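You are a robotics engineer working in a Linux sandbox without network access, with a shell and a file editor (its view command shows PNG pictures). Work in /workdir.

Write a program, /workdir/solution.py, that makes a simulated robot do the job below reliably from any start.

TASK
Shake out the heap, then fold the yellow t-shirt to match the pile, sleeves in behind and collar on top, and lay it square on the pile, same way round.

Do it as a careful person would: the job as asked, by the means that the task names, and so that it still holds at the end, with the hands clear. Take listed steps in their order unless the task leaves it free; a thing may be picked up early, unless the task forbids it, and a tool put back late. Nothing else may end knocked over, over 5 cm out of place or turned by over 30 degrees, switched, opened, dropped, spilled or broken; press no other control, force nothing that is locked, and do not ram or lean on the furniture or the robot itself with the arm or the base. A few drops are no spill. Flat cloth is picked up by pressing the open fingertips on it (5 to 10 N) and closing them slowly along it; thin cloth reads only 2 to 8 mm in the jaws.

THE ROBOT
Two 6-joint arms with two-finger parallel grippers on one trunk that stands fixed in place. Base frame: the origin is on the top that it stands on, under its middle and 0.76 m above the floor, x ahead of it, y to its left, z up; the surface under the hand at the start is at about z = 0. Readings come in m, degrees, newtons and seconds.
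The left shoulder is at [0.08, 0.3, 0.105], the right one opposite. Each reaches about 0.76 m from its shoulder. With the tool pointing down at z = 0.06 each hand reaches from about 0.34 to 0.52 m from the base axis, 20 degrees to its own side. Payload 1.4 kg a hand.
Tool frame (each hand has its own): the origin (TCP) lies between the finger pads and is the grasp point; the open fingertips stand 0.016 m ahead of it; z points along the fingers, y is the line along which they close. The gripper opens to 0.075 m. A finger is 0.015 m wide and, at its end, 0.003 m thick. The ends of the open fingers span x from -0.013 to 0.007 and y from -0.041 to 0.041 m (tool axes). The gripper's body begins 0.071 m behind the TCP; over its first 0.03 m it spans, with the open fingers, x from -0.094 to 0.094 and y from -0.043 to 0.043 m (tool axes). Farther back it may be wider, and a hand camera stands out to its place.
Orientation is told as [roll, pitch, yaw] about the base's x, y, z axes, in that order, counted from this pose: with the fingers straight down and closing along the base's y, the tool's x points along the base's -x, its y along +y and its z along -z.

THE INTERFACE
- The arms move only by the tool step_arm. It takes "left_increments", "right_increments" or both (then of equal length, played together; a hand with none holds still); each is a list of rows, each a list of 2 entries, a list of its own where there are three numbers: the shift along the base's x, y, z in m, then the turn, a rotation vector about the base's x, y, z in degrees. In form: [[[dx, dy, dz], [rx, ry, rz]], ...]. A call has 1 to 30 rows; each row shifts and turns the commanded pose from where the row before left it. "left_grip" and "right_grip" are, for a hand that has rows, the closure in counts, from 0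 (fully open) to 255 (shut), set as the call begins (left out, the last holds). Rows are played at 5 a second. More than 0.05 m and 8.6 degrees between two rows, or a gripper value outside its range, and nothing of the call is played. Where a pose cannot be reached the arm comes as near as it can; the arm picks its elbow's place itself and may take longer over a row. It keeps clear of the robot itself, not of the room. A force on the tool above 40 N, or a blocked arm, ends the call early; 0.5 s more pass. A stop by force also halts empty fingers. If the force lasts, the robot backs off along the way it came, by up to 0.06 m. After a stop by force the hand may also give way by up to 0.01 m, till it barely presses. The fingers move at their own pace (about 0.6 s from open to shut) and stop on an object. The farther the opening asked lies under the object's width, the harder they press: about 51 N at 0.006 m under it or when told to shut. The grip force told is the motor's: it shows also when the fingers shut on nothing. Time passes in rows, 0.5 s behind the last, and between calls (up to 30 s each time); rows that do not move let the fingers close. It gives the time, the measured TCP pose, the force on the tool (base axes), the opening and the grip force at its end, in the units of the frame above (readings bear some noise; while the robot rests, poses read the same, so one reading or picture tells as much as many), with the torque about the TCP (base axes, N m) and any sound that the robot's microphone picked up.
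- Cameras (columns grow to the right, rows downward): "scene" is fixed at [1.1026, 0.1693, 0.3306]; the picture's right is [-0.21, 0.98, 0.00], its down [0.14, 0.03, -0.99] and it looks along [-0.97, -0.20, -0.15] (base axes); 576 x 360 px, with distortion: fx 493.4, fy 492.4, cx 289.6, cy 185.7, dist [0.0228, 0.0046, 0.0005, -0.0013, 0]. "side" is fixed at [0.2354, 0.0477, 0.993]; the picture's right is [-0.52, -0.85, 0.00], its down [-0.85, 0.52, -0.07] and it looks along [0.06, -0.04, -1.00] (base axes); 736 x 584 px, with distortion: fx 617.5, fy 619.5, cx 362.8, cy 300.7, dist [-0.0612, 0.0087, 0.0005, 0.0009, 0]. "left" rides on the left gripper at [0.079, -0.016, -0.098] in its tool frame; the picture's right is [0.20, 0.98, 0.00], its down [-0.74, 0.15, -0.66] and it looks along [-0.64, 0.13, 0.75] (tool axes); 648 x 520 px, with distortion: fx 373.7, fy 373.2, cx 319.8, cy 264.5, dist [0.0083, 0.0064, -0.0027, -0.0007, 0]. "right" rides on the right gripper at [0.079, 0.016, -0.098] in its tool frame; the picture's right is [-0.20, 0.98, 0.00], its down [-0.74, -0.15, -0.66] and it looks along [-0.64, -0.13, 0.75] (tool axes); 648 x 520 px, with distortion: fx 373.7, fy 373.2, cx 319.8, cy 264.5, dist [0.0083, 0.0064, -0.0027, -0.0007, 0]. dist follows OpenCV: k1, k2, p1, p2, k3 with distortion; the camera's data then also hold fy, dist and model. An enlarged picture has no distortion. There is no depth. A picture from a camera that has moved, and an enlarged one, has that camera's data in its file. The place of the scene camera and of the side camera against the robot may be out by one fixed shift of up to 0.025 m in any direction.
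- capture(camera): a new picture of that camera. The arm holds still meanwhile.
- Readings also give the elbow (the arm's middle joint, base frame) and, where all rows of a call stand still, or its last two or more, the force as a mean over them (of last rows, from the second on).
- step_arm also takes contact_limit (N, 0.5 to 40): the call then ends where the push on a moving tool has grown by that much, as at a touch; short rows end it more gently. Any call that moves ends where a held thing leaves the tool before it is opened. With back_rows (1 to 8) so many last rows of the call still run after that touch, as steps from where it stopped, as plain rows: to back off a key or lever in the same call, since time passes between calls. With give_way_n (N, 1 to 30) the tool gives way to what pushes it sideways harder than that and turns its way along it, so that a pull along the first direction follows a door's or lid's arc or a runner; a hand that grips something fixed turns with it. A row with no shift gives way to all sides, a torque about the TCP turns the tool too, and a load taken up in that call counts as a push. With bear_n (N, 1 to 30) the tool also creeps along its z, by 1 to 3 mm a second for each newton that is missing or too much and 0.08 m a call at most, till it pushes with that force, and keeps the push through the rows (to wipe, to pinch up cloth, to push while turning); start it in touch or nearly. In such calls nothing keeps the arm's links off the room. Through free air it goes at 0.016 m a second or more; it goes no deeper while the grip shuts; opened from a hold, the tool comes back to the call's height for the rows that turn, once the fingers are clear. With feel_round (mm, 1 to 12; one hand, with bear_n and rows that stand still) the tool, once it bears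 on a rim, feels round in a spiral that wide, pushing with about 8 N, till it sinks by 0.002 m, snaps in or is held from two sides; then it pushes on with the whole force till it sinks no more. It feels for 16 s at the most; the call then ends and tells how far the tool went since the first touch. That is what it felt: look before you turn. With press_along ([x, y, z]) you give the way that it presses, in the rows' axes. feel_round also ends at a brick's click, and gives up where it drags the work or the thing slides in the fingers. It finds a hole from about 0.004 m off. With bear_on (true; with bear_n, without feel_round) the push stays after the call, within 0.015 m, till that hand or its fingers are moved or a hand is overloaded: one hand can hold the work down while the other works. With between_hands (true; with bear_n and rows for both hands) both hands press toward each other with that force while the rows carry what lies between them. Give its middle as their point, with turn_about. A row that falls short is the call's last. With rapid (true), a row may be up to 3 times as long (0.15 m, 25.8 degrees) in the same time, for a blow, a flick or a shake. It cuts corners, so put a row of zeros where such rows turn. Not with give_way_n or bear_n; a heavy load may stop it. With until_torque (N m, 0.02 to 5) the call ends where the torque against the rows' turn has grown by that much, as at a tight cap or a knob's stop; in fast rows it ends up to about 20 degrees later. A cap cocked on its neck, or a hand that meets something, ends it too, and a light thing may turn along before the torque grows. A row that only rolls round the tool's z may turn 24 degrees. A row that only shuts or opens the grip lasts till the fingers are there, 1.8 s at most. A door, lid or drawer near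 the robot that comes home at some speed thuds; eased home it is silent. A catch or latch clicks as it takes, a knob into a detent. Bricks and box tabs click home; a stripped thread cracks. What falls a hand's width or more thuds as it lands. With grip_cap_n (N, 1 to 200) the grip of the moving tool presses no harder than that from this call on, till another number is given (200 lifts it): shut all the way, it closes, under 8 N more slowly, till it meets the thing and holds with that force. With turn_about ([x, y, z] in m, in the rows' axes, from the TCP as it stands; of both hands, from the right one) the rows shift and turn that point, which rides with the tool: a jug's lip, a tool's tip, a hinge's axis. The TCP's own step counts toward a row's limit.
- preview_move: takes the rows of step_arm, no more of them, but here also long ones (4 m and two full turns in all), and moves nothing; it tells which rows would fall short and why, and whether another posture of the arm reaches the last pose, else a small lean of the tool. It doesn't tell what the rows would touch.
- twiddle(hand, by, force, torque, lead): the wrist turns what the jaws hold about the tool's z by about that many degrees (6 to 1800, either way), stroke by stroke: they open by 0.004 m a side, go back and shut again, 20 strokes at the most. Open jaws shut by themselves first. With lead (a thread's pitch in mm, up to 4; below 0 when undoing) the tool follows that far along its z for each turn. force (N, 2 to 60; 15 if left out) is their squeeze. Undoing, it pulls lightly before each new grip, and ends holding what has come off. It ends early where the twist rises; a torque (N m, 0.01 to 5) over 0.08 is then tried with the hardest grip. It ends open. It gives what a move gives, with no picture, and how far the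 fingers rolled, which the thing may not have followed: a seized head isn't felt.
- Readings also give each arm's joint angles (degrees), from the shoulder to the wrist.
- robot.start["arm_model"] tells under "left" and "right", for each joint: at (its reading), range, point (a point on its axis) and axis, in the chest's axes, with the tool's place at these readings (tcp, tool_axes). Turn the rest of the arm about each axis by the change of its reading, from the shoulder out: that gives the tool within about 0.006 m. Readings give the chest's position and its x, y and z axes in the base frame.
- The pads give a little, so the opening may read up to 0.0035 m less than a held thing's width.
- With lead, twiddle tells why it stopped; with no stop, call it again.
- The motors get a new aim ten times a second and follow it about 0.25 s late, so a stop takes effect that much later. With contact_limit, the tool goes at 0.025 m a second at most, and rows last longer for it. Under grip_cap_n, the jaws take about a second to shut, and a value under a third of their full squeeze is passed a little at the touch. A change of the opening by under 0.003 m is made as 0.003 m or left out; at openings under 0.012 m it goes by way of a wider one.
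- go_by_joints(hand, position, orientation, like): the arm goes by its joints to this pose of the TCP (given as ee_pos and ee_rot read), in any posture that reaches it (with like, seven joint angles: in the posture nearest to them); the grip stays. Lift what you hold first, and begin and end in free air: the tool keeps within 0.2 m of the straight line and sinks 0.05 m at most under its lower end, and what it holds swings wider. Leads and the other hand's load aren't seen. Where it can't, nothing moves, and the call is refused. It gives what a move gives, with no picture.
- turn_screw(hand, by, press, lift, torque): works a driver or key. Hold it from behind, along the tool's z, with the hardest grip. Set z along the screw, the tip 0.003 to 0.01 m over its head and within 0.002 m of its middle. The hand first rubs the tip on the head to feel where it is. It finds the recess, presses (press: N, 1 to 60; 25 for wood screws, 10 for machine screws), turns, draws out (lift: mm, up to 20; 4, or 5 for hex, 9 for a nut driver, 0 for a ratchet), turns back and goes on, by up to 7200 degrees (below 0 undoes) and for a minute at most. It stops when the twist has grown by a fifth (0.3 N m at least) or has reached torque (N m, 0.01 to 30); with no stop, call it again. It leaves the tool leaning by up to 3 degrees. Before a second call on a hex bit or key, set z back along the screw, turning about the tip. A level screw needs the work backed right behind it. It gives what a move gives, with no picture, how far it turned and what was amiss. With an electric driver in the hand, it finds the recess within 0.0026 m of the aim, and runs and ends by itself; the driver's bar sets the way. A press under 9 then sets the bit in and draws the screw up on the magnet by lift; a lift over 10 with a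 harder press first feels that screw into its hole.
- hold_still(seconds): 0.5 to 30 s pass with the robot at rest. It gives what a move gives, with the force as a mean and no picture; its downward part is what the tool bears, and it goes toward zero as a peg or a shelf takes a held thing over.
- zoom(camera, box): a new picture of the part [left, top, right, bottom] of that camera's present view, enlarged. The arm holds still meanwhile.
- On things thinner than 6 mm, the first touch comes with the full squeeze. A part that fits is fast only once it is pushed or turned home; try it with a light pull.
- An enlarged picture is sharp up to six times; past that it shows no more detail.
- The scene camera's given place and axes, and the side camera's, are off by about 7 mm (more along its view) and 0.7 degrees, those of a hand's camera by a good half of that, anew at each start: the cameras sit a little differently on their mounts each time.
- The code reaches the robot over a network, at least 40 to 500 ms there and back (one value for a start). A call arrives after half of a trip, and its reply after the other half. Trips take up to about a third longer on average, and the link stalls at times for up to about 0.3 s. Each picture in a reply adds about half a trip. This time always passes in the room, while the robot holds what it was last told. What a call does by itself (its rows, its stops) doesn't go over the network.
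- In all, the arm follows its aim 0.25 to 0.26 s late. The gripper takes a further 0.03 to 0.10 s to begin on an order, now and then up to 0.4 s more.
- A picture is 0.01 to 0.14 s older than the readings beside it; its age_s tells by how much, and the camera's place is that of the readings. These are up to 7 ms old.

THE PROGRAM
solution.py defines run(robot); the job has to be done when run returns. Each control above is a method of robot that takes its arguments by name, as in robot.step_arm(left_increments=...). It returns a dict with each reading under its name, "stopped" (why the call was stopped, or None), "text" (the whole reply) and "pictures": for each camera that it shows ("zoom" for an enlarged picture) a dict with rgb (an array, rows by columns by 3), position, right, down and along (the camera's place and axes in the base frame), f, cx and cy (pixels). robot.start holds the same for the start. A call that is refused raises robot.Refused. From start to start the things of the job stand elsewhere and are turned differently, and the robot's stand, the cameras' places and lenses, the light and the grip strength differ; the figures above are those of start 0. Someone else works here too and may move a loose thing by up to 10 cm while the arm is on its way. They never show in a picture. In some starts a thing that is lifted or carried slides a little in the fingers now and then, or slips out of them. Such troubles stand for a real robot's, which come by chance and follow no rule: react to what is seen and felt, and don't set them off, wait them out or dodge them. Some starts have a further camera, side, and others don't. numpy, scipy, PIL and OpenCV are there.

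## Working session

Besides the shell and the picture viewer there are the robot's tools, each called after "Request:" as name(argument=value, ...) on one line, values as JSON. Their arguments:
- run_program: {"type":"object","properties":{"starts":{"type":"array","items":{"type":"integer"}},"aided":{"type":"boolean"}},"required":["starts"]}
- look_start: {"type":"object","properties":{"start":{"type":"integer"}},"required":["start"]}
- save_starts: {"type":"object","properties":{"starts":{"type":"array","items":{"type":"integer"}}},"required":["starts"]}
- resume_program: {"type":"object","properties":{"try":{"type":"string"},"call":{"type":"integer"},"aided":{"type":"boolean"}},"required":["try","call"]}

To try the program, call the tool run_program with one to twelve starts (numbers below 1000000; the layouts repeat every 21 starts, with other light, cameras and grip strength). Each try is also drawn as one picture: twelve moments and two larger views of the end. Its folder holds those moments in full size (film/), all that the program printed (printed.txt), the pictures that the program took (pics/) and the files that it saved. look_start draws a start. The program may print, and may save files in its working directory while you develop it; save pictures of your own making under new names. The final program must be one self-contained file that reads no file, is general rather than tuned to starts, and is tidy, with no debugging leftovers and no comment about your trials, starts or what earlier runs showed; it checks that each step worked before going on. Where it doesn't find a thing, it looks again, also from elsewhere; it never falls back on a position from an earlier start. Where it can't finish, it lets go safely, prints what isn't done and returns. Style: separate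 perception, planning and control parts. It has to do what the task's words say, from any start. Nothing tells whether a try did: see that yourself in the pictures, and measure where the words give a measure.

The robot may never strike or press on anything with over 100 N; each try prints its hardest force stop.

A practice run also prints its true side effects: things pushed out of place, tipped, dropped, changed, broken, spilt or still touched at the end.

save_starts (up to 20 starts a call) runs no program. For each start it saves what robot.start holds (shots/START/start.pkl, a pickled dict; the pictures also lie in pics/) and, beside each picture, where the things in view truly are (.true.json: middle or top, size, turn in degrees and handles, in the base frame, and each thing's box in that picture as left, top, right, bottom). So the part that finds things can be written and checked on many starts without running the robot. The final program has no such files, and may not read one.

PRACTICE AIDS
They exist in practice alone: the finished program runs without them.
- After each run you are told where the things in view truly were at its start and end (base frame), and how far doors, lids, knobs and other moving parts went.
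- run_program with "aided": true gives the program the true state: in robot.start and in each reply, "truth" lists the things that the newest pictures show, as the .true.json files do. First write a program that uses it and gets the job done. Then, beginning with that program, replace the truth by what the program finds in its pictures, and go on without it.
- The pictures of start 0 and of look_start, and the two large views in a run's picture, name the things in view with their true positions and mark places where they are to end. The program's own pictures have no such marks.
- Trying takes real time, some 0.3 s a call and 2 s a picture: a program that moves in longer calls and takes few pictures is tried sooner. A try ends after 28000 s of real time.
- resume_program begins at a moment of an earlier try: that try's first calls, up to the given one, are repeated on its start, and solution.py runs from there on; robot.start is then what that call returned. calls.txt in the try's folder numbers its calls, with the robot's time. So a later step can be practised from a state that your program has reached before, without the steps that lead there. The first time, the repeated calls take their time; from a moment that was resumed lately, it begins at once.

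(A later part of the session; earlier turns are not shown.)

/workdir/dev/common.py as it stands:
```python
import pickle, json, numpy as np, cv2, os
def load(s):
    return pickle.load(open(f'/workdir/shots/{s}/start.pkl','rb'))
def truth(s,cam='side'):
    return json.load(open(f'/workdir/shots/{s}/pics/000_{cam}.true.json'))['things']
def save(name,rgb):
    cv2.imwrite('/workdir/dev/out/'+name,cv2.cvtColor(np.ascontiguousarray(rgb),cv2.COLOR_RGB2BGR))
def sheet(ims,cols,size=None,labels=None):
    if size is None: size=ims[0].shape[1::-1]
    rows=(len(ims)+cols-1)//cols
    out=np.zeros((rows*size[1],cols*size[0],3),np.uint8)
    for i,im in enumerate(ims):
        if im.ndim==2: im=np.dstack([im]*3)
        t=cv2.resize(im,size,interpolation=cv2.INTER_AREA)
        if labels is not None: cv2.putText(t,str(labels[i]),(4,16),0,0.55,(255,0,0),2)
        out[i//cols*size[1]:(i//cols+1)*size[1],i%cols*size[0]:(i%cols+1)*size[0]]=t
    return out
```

View /workdir/dev/out/side0.png

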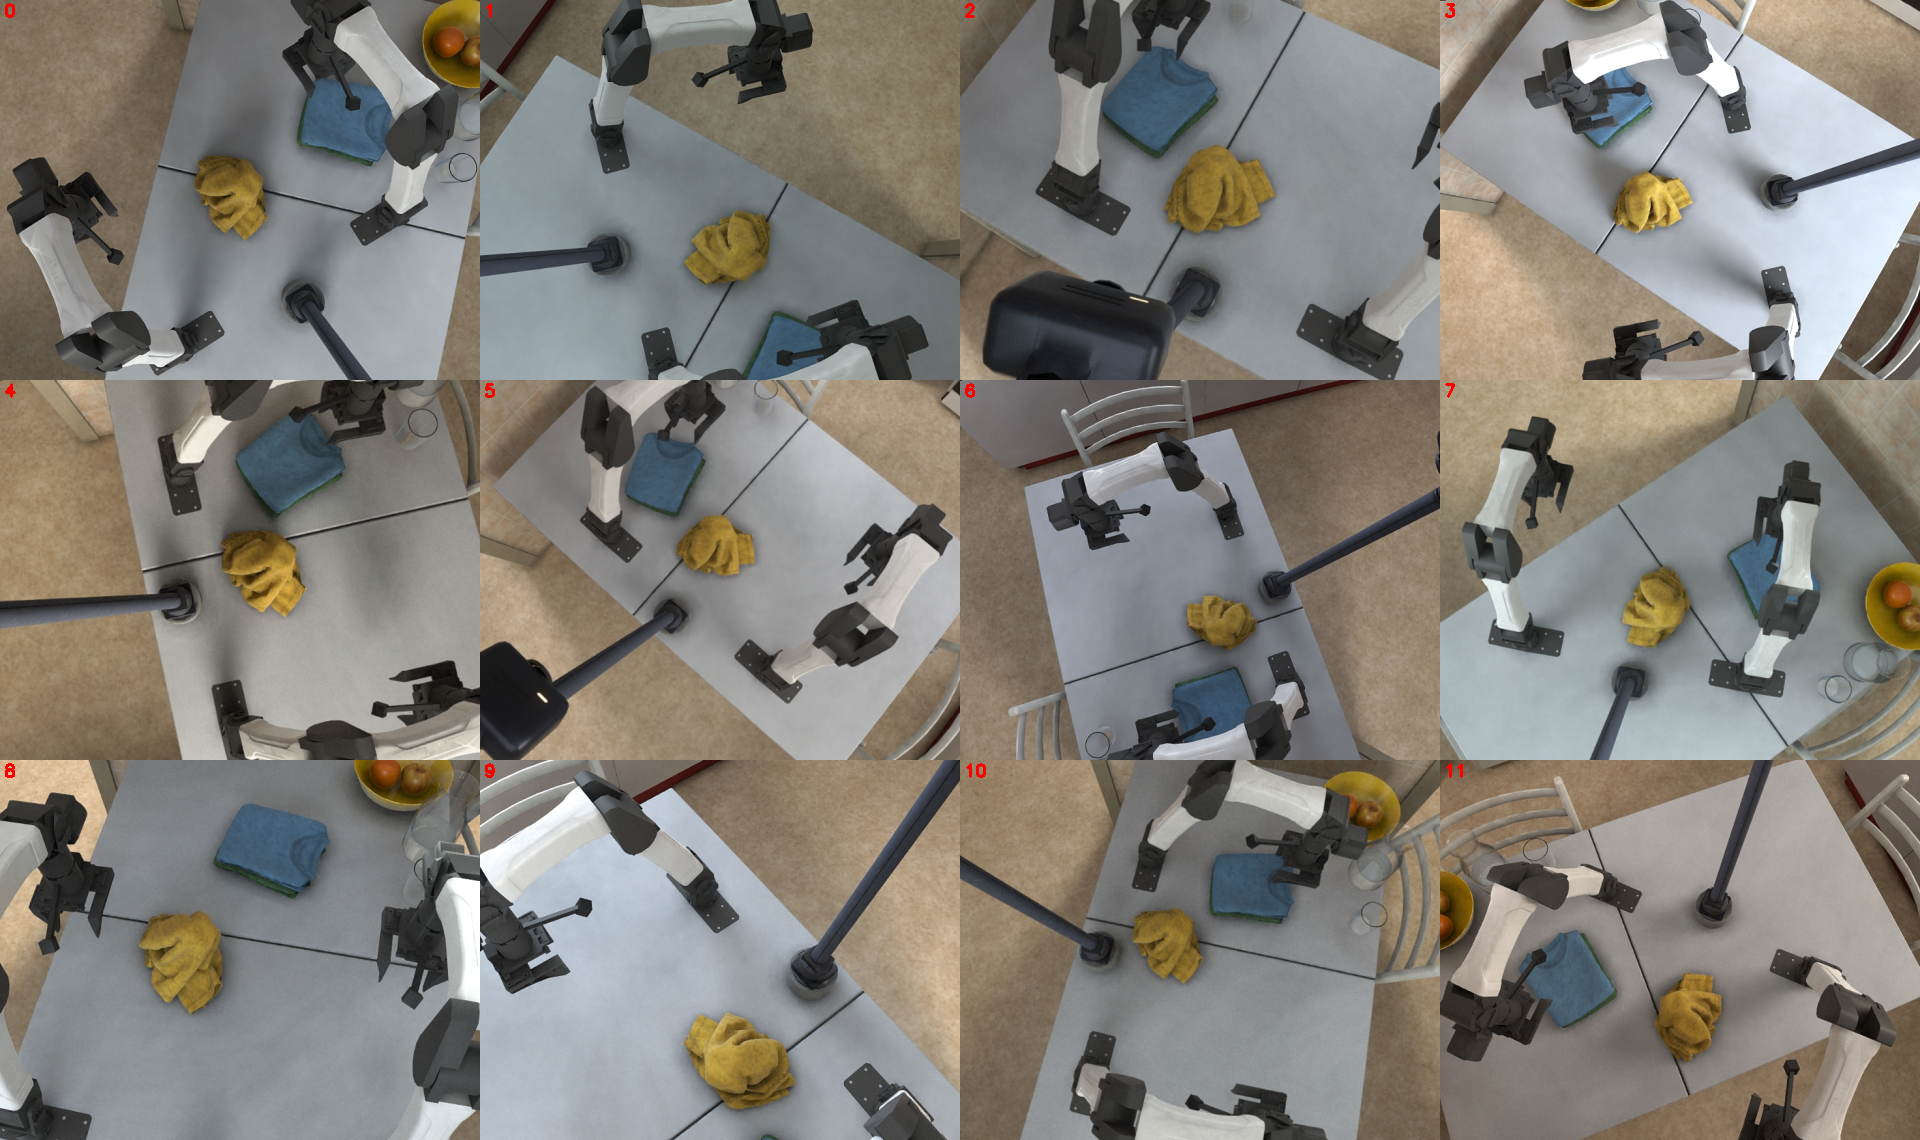

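View /workdir/dev/out/side1.png

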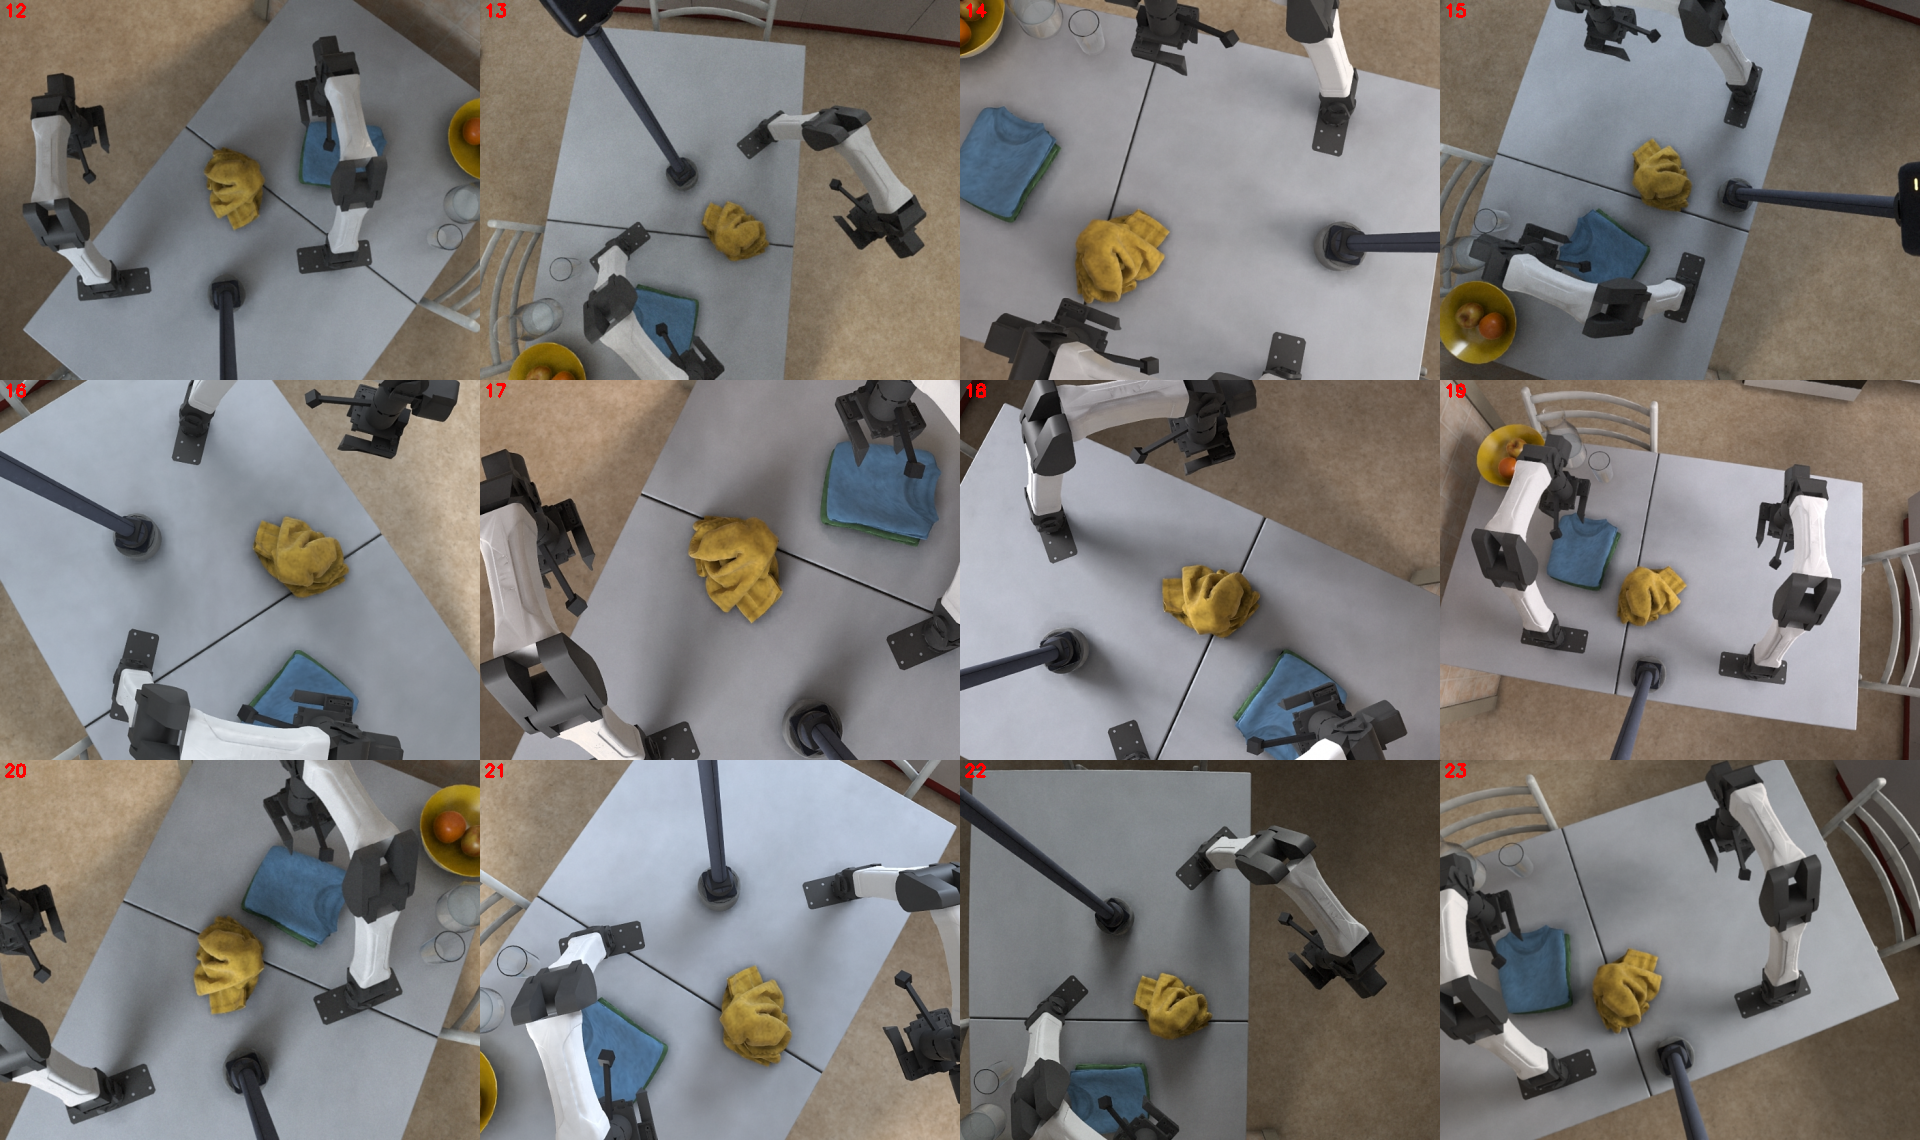

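View /workdir/dev/out/scene0.png

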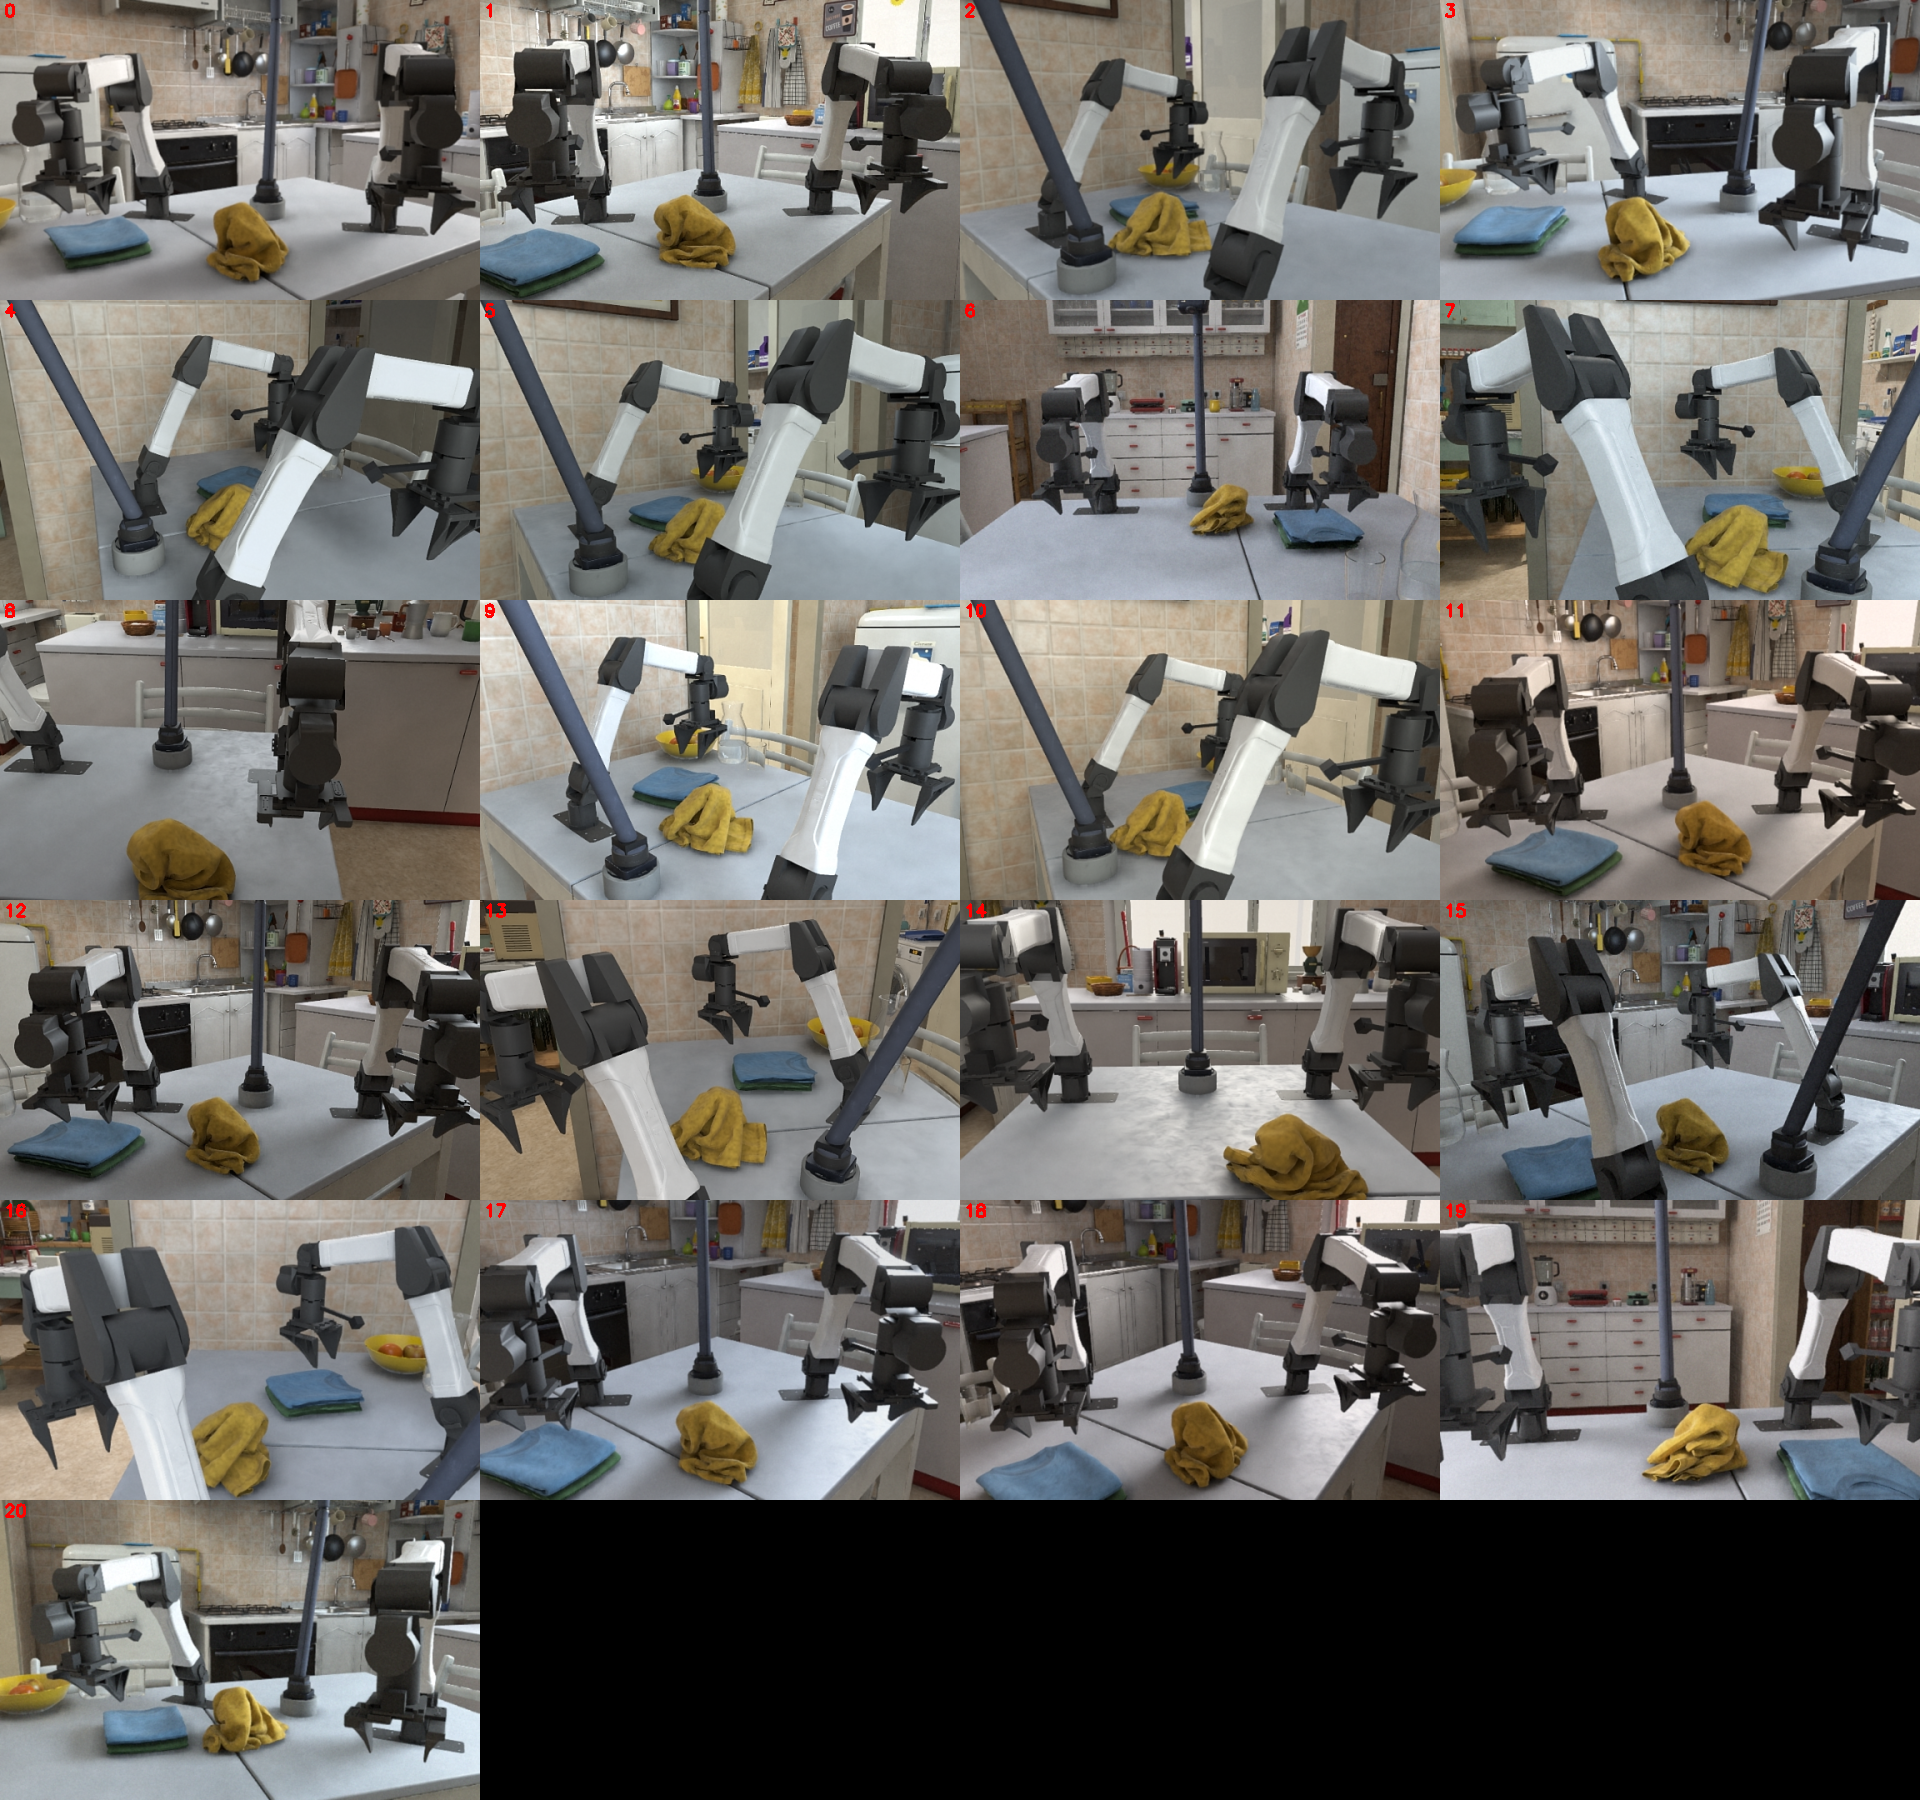

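```bash
cd /workdir/dev; cat >> common.py <<'EOF'
def project(p,X):
    X=np.asarray(X,float); d=X-p['position']
    z=d@p['along']; x=(d@p['right'])/z; y=(d@p['down'])/z
    if p.get('dist') is not None:
        k1,k2,p1,p2,k3=p['dist']; r2=x*x+y*y
        s=1+k1*r2+k2*r2*r2+k3*r2**3
        x,y=x*s+2*p1*x*y+p2*(r2+2*x*x), y*s+p1*(r2+2*y*y)+2*p2*x*y
    return np.stack([p['f']*x+p['cx'],p.get('fy',p['f'])*y+p['cy']],-1)
def topview(p,z=0,xr=(-0.2,0.8),yr=(-0.75,0.75),res=0.003):
    xs=np.arange(xr[1],xr[0],-res); ys=np.arange(yr[1],yr[0],-res)
    Y,X=np.meshgrid(ys,xs)
    uv=project(p,np.stack([X,Y,np.full_like(X,z)],-1)).astype(np.float32)
    return cv2.remap(p['rgb'],uv[...,0],uv[...,1],cv2.INTER_LINEAR)
EOF
python3 -c "
from common import *
ims=[]
for s in range(40):
    d=load(s); P=d['pictures']
    T={t['name']:t for c in ('scene','side','left','right') for t in truth(s,c)}
    y=T['yellow t-shirt']; b=T.get('folded blue t-shirt'); g=T.get('folded green t-shirt')
    c=np.array(y['centre']); n=np.array(y['neck'])-c
    print(s,y['centre'],'neck ang %.0f r %.3f'%(np.degrees(np.arctan2(n[1],n[0])),np.hypot(*n[:2])),y['top_z'],y['lies_open'],'| blue',b and (b['centre'],b['size'],b['yaw']),g and g['yaw'], d['left_ee_pos'],d['right_ee_pos'])
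    ims.append(topview(P['side']))
save('top0.png',sheet(ims[:21],4,(500,334),range(21)))
"
```

```text
0 [0.313, 0.003, 0.033] neck ang -147 r 0.081 0.116 0.19 | blue ([0.313, -0.337, 0.031], [0.189, 0.229, 0.021], 136.0) 133.0 [0.3951, 0.2964, 0.1166] [0.3995, -0.2962, 0.1192]
1 [0.291, -0.066, 0.033] neck ang -132 r 0.081 0.116 0.19 | blue ([0.344, -0.373, 0.031], [0.189, 0.229, 0.021], 142.0) 139.0 [0.3932, 0.2964, 0.1131] [0.398, -0.297, 0.1189]
2 [0.205, 0.066, 0.033] neck ang -15 r 0.082 0.116 0.19 | blue ([0.339, 0.272, 0.031], [0.189, 0.229, 0.021], -100.0) -102.0 [0.3995, 0.2964, 0.1119] [0.3991, -0.2961, 0.1189]
3 [0.361, -0.055, 0.033] neck ang -144 r 0.081 0.116 0.19 | blue ([0.418, -0.363, 0.031], [0.189, 0.229, 0.021], 121.0) 119.0 [0.3938, 0.2968, 0.1129] [0.3991, -0.2962, 0.1187]
4 [0.204, 0.036, 0.033] neck ang -30 r 0.081 0.116 0.19 | blue ([0.324, 0.264, 0.031], [0.189, 0.229, 0.021], -67.0) -70.0 [0.398, 0.296, 0.1067] [0.3998, -0.296, 0.1166]
5 [0.229, 0.043, 0.033] neck ang -22 r 0.081 0.116 0.18 | blue ([0.299, 0.301, 0.031], [0.189, 0.229, 0.021], -70.0) -73.0 [0.3988, 0.2964, 0.1124] [0.3986, -0.2961, 0.1188]
6 [0.198, 0.059, 0.033] neck ang 1 r 0.081 0.116 0.19 | blue ([0.307, 0.287, 0.031], [0.189, 0.229, 0.021], -88.0) -90.0 [0.398, 0.2959, 0.109] [0.3985, -0.2963, 0.1188]
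7 [0.203, -0.036, 0.033] neck ang -163 r 0.082 0.116 0.19 | blue ([0.342, -0.329, 0.031], [0.189, 0.229, 0.021], 128.0) 125.0 [0.3998, 0.2964, 0.1046] [0.3994, -0.2965, 0.1188]
8 [0.425, 0.108, 0.033] neck ang -112 r 0.082 0.116 0.19 | blue ([0.713, -0.03, 0.031], [0.189, 0.229, 0.021], 169.0) 166.0 [0.3963, 0.2962, 0.1121] [0.3991, -0.2962, 0.1191]
9 [0.233, 0.053, 0.033] neck ang -41 r 0.081 0.116 0.19 | blue ([0.35, 0.301, 0.031], [0.189, 0.229, 0.021], -72.0) -74.0 [0.3973, 0.2961, 0.1125] [0.3986, -0.2966, 0.1193]
10 [0.165, 0.072, 0.033] neck ang -7 r 0.082 0.116 0.19 | blue ([0.356, 0.271, 0.031], [0.189, 0.229, 0.021], -80.0) -83.0 [0.3992, 0.2962, 0.1044] [0.3987, -0.296, 0.1187]
11 [0.292, 0.046, 0.033] neck ang -140 r 0.082 0.116 0.19 | blue ([0.325, -0.281, 0.031], [0.189, 0.229, 0.021], 149.0) 146.0 [0.3984, 0.2962, 0.1116] [0.3984, -0.2961, 0.1178]
12 [0.287, -0.062, 0.033] neck ang -140 r 0.081 0.116 0.19 | blue ([0.325, -0.364, 0.031], [0.189, 0.229, 0.021], 166.0) 163.0 [0.398, 0.2961, 0.1119] [0.3983, -0.2964, 0.1191]
13 [0.249, 0.01, 0.033] neck ang -132 r 0.082 0.116 0.19 | blue ([0.309, -0.342, 0.031], [0.189, 0.229, 0.021], 131.0) 129.0 [0.3982, 0.2962, 0.1122] [0.3987, -0.2966, 0.119]
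14 [0.453, 0.13, 0.033] neck ang -92 r 0.081 0.116 0.19 | blue None None [0.3978, 0.2972, 0.1125] [0.3984, -0.2963, 0.1189]
15 [0.224, 0.02, 0.033] neck ang -13 r 0.081 0.116 0.19 | blue ([0.319, 0.272, 0.031], [0.189, 0.229, 0.021], -105.0) -108.0 [0.3972, 0.2963, 0.1109] [0.3992, -0.2964, 0.1177]
16 [0.364, 0.028, 0.033] neck ang -165 r 0.082 0.116 0.19 | blue ([0.427, -0.306, 0.031], [0.189, 0.229, 0.021], 155.0) 152.0 [0.3973, 0.2968, 0.1181] [0.3949, -0.2967, 0.1255]
17 [0.336, 0.003, 0.033] neck ang -139 r 0.082 0.116 0.19 | blue ([0.359, -0.322, 0.031], [0.189, 0.229, 0.021], 149.0) 146.0 [0.3973, 0.2963, 0.1121] [0.3984, -0.2963, 0.119]
18 [0.346, -0.015, 0.033] neck ang -176 r 0.081 0.116 0.19 | blue ([0.426, -0.307, 0.031], [0.189, 0.229, 0.021], 126.0) 123.0 [0.3932, 0.2963, 0.115] [0.3992, -0.296, 0.1192]
19 [0.228, 0.044, 0.033] neck ang -18 r 0.082 0.116 0.19 | blue ([0.338, 0.268, 0.031], [0.189, 0.229, 0.021], -95.0) -97.0 [0.3975, 0.2962, 0.112] [0.3988, -0.2965, 0.1188]
20 [0.235, -0.056, 0.033] neck ang -171 r 0.081 0.116 0.19 | blue ([0.325, -0.264, 0.031], [0.189, 0.229, 0.021], 134.0) 131.0 [0.3943, 0.2967, 0.1073] [0.4007, -0.2966, 0.1166]
21 [0.313, 0.003, 0.033] neck ang -147 r 0.081 0.116 0.19 | blue ([0.313, -0.337, 0.031], [0.189, 0.229, 0.021], 136.0) 133.0 [0.3949, 0.2965, 0.1166] [0.3994, -0.2961, 0.1188]
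22 [0.291, -0.066, 0.033] neck ang -132 r 0.081 0.116 0.19 | blue ([0.344, -0.373, 0.031], [0.189, 0.229, 0.021], 142.0) 139.0 [0.3938, 0.2963, 0.1135] [0.3981, -0.2968, 0.119]
23 [0.205, 0.066, 0.033] neck ang -15 r 0.082 0.116 0.19 | blue ([0.339, 0.272, 0.031], [0.189, 0.229, 0.021], -100.0) -102.0 [0.3994, 0.2964, 0.1119] [0.3991, -0.2962, 0.1189]
24 [0.361, -0.055, 0.033] neck ang -144 r 0.081 0.116 0.19 | blue ([0.418, -0.363, 0.031], [0.189, 0.229, 0.021], 121.0) 119.0 [0.3938, 0.2967, 0.1127] [0.3992, -0.2962, 0.1188]
25 [0.204, 0.036, 0.033] neck ang -30 r 0.081 0.116 0.19 | blue ([0.324, 0.264, 0.031], [0.189, 0.229, 0.021], -67.0) -70.0 [0.3982, 0.2962, 0.107] [0.3994, -0.2962, 0.1167]
26 [0.229, 0.043, 0.033] neck ang -22 r 0.081 0.116 0.18 | blue ([0.299, 0.301, 0.031], [0.189, 0.229, 0.021], -70.0) -73.0 [0.3987, 0.2965, 0.1124] [0.399, -0.2963, 0.1189]
27 [0.198, 0.059, 0.033] neck ang 1 r 0.081 0.116 0.19 | blue ([0.307, 0.287, 0.031], [0.189, 0.229, 0.021], -88.0) -90.0 [0.3981, 0.2959, 0.1092] [0.3985, -0.2963, 0.1187]
28 [0.203, -0.036, 0.033] neck ang -163 r 0.082 0.116 0.19 | blue ([0.342, -0.329, 0.031], [0.189, 0.229, 0.021], 128.0) 125.0 [0.3996, 0.2964, 0.1046] [0.3995, -0.2965, 0.1191]
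29 [0.425, 0.108, 0.033] neck ang -112 r 0.082 0.116 0.19 | blue ([0.713, -0.03, 0.031], [0.189, 0.229, 0.021], 169.0) 166.0 [0.3969, 0.2962, 0.1117] [0.399, -0.2963, 0.1187]
30 [0.233, 0.053, 0.033] neck ang -41 r 0.081 0.116 0.19 | blue ([0.35, 0.301, 0.031], [0.189, 0.229, 0.021], -72.0) -74.0 [0.3973, 0.296, 0.112] [0.3984, -0.2964, 0.119]
31 [0.165, 0.072, 0.033] neck ang -7 r 0.082 0.116 0.19 | blue ([0.356, 0.271, 0.031], [0.189, 0.229, 0.021], -80.0) -83.0 [0.3997, 0.296, 0.1049] [0.399, -0.2962, 0.1191]
32 [0.292, 0.046, 0.033] neck ang -140 r 0.082 0.116 0.19 | blue ([0.325, -0.281, 0.031], [0.189, 0.229, 0.021], 149.0) 146.0 [0.3982, 0.2962, 0.1118] [0.3985, -0.2961, 0.1179]
33 [0.287, -0.062, 0.033] neck ang -140 r 0.081 0.116 0.19 | blue ([0.325, -0.364, 0.031], [0.189, 0.229, 0.021], 166.0) 163.0 [0.3976, 0.2959, 0.1121] [0.3987, -0.2965, 0.119]
34 [0.249, 0.01, 0.033] neck ang -132 r 0.082 0.116 0.19 | blue ([0.309, -0.342, 0.031], [0.189, 0.229, 0.021], 131.0) 129.0 [0.3983, 0.2961, 0.1121] [0.3987, -0.2966, 0.1188]
35 [0.453, 0.13, 0.033] neck ang -92 r 0.081 0.116 0.19 | blue None None [0.3977, 0.2973, 0.1125] [0.3991, -0.2963, 0.1189]
36 [0.224, 0.02, 0.033] neck ang -13 r 0.081 0.116 0.19 | blue ([0.319, 0.272, 0.031], [0.189, 0.229, 0.021], -105.0) -108.0 [0.3968, 0.2963, 0.1107] [0.3992, -0.2964, 0.1181]
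37 [0.364, 0.028, 0.033] neck ang -165 r 0.082 0.116 0.19 | blue ([0.427, -0.306, 0.031], [0.189, 0.229, 0.021], 155.0) 152.0 [0.3975, 0.2964, 0.1183] [0.3948, -0.2967, 0.1253]
38 [0.336, 0.003, 0.033] neck ang -139 r 0.082 0.116 0.19 | blue ([0.359, -0.322, 0.031], [0.189, 0.229, 0.021], 149.0) 146.0 [0.3974, 0.2964, 0.1122] [0.3986, -0.2962, 0.1191]
39 [0.346, -0.015, 0.033] neck ang -176 r 0.081 0.116 0.19 | blue ([0.426, -0.307, 0.031], [0.189, 0.229, 0.021], 126.0) 123.0 [0.3932, 0.2964, 0.1151] [0.3992, -0.2962, 0.1188]
```

View /workdir/dev/out/top0.png

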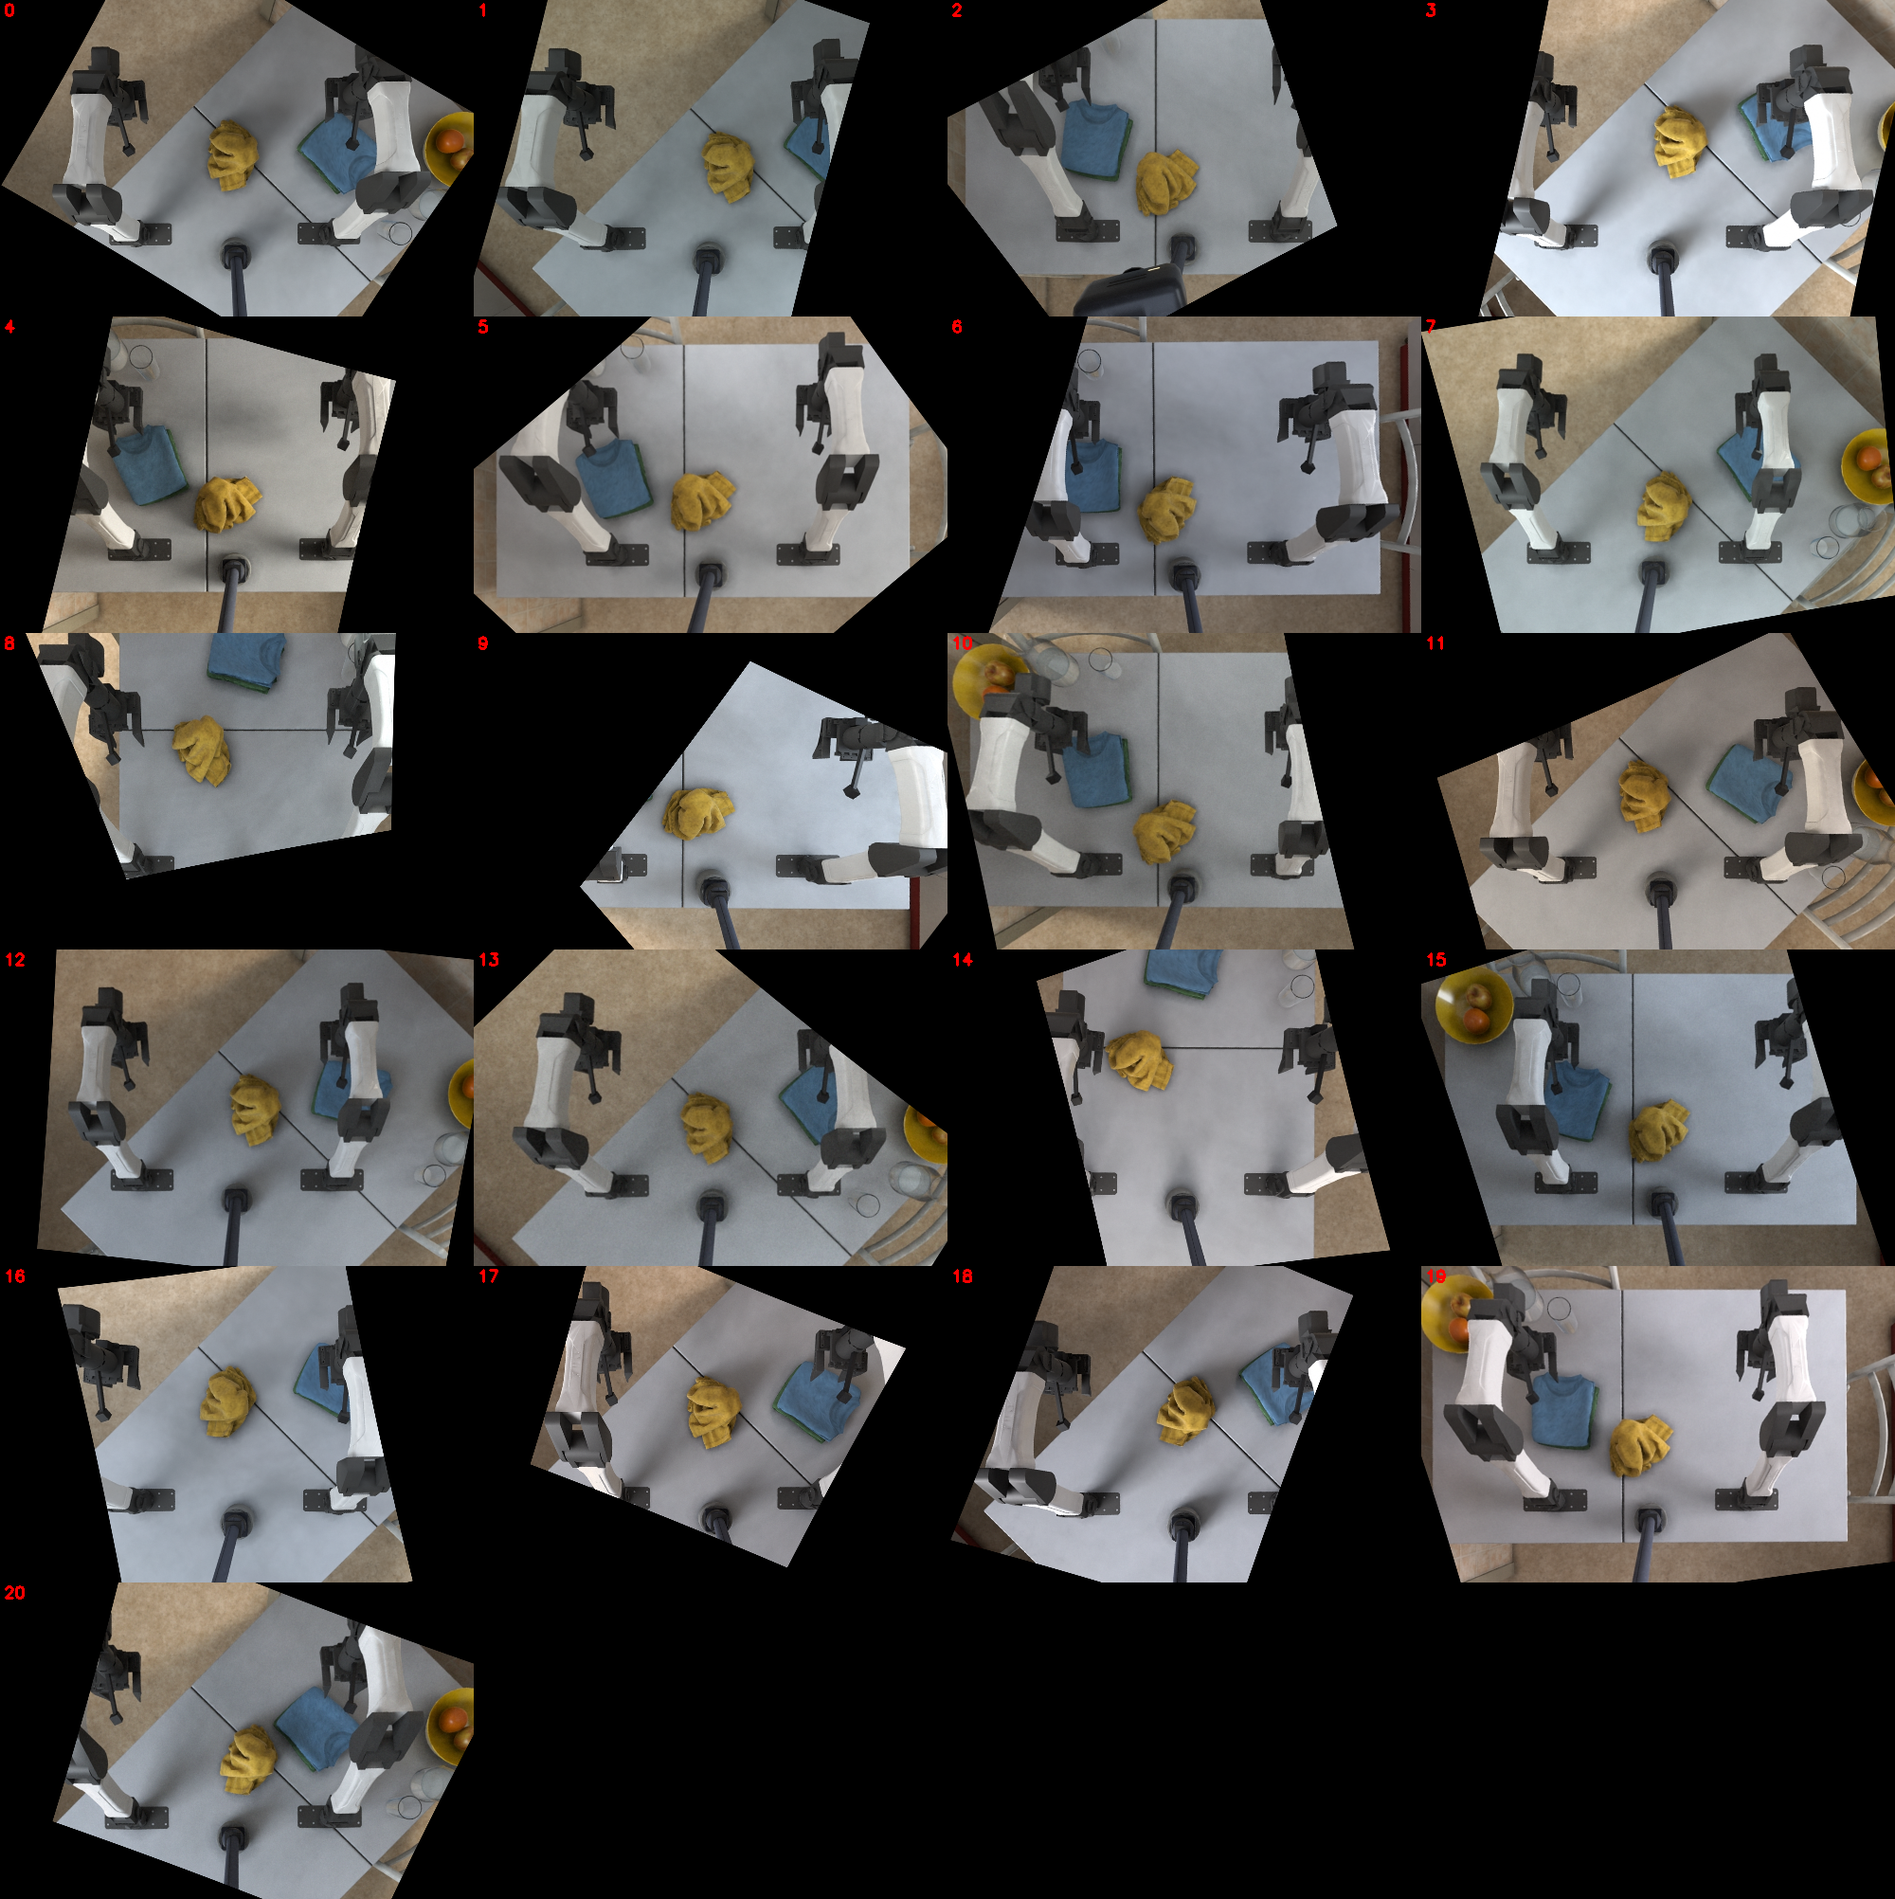

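```bash
cd /workdir/dev; cat > kin0.py <<'EOF'
from common import *
from scipy.spatial.transform import Rotation as Rot
from scipy.optimize import least_squares
d=load(0); M=d['arm_model']['right']
idx=[0,1,3,4,5,6]
at=np.array(M['at'])[idx]; rng=np.array(M['range'])[idx]; pt=np.array(M['point'])[idx]+[0,0,0.105]; ax=np.array(M['axis'])[idx]
tcp=np.array(M['tcp'])+[0,0,.105]; R0=np.array(M['tool_axes']).T
def fk(q):
    R=np.eye(3); t=np.zeros(3); pts=[]
    for i in range(6):
        pts.append(R@pt[i]+t)
        r=Rot.from_rotvec(ax[i]/np.linalg.norm(ax[i])*np.radians(q[i]-at[i])).as_matrix()
        t=t+R@(pt[i]-r@pt[i]); R=R@r
    return R@tcp+t,R@R0,np.array(pts)
if __name__=='__main__':
    p,R,pts=fk([0,0,90,0,90,0]); print(p,R,pts)
    DOWN=np.diag([-1,1,-1.])
    def ik(p,R,q0):
        def f(q):
            a,b,_=fk(q); return np.r_[a-p,0.2*Rot.from_matrix(b@R.T).as_rotvec()]
        r=least_squares(f,q0,bounds=(rng[:,0],rng[:,1])); return r.x,np.linalg.norm(r.fun)
    for tilt in (-30,-15,0,15,30,45,60,75,90):
        R=Rot.from_euler('y',-tilt,degrees=True).as_matrix()@DOWN
        print('tilt',tilt)
        for z in (0.01,0.06,0.15,0.25,0.35,0.45,0.55,0.65):
            ok=[r for r in np.arange(0.05,0.8,0.025) if ik(np.array([0.06+r,-0.3,z]),R,at)[1]<2e-3]
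            if ok: print('  z',z,'r %.3f..%.3f'%(min(ok),max(ok)))
EOF
time python3 kin0.py
```

```text
[ 0.56524855 -0.30004999  0.38503695] [[ 2.63618848e-05  4.47563554e-05  9.99982362e-01]
 [ 6.85732296e-05  1.00002088e+00 -6.64040954e-05]
 [-9.99962202e-01 -3.94430755e-06  2.12376690e-05]] [[ 0.06       -0.3         0.0641    ]
 [ 0.08000093 -0.29994661  0.105     ]
 [ 0.08001976 -0.3000102   0.36908093]
 [ 0.32497473 -0.29995436  0.42898787]
 [ 0.39893982 -0.30003036  0.4684904 ]
 [ 0.43421436 -0.29997048  0.42902518]]
tilt -30
  z 0.01 r 0.050..0.300
  z 0.06 r 0.050..0.250
tilt -15
  z 0.01 r 0.050..0.375
  z 0.06 r 0.050..0.350
tilt 0
  z 0.01 r 0.050..0.450
  z 0.06 r 0.050..0.425
  z 0.15 r 0.100..0.350
tilt 15
  z 0.01 r 0.050..0.525
  z 0.06 r 0.050..0.500
  z 0.15 r 0.075..0.450
tilt 30
  z 0.01 r 0.075..0.600
  z 0.06 r 0.050..0.575
  z 0.15 r 0.050..0.525
  z 0.25 r 0.125..0.450
tilt 45
  z 0.01 r 0.125..0.650
  z 0.06 r 0.100..0.650
  z 0.15 r 0.050..0.600
  z 0.25 r 0.075..0.525
  z 0.35 r 0.175..0.400
tilt 60
  z 0.01 r 0.275..0.700
  z 0.06 r 0.175..0.700
  z 0.15 r 0.100..0.675
  z 0.25 r 0.050..0.625
  z 0.35 r 0.075..0.525
  z 0.45 r 0.250..0.325
tilt 75
  z 0.01 r 0.325..0.750
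  z 0.06 r 0.150..0.750
  z 0.15 r 0.150..0.725
  z 0.25 r 0.050..0.675
  z 0.35 r 0.050..0.600
  z 0.45 r 0.100..0.500
tilt 90
  z 0.01 r 0.525..0.775
  z 0.06 r 0.425..0.775
  z 0.15 r 0.250..0.750
  z 0.25 r 0.175..0.725
  z 0.35 r 0.050..0.675
  z 0.45 r 0.050..0.600
  z 0.55 r 0.100..0.425
real	1m9.650s
user	1m9.445s
sys	0m0.180s
```

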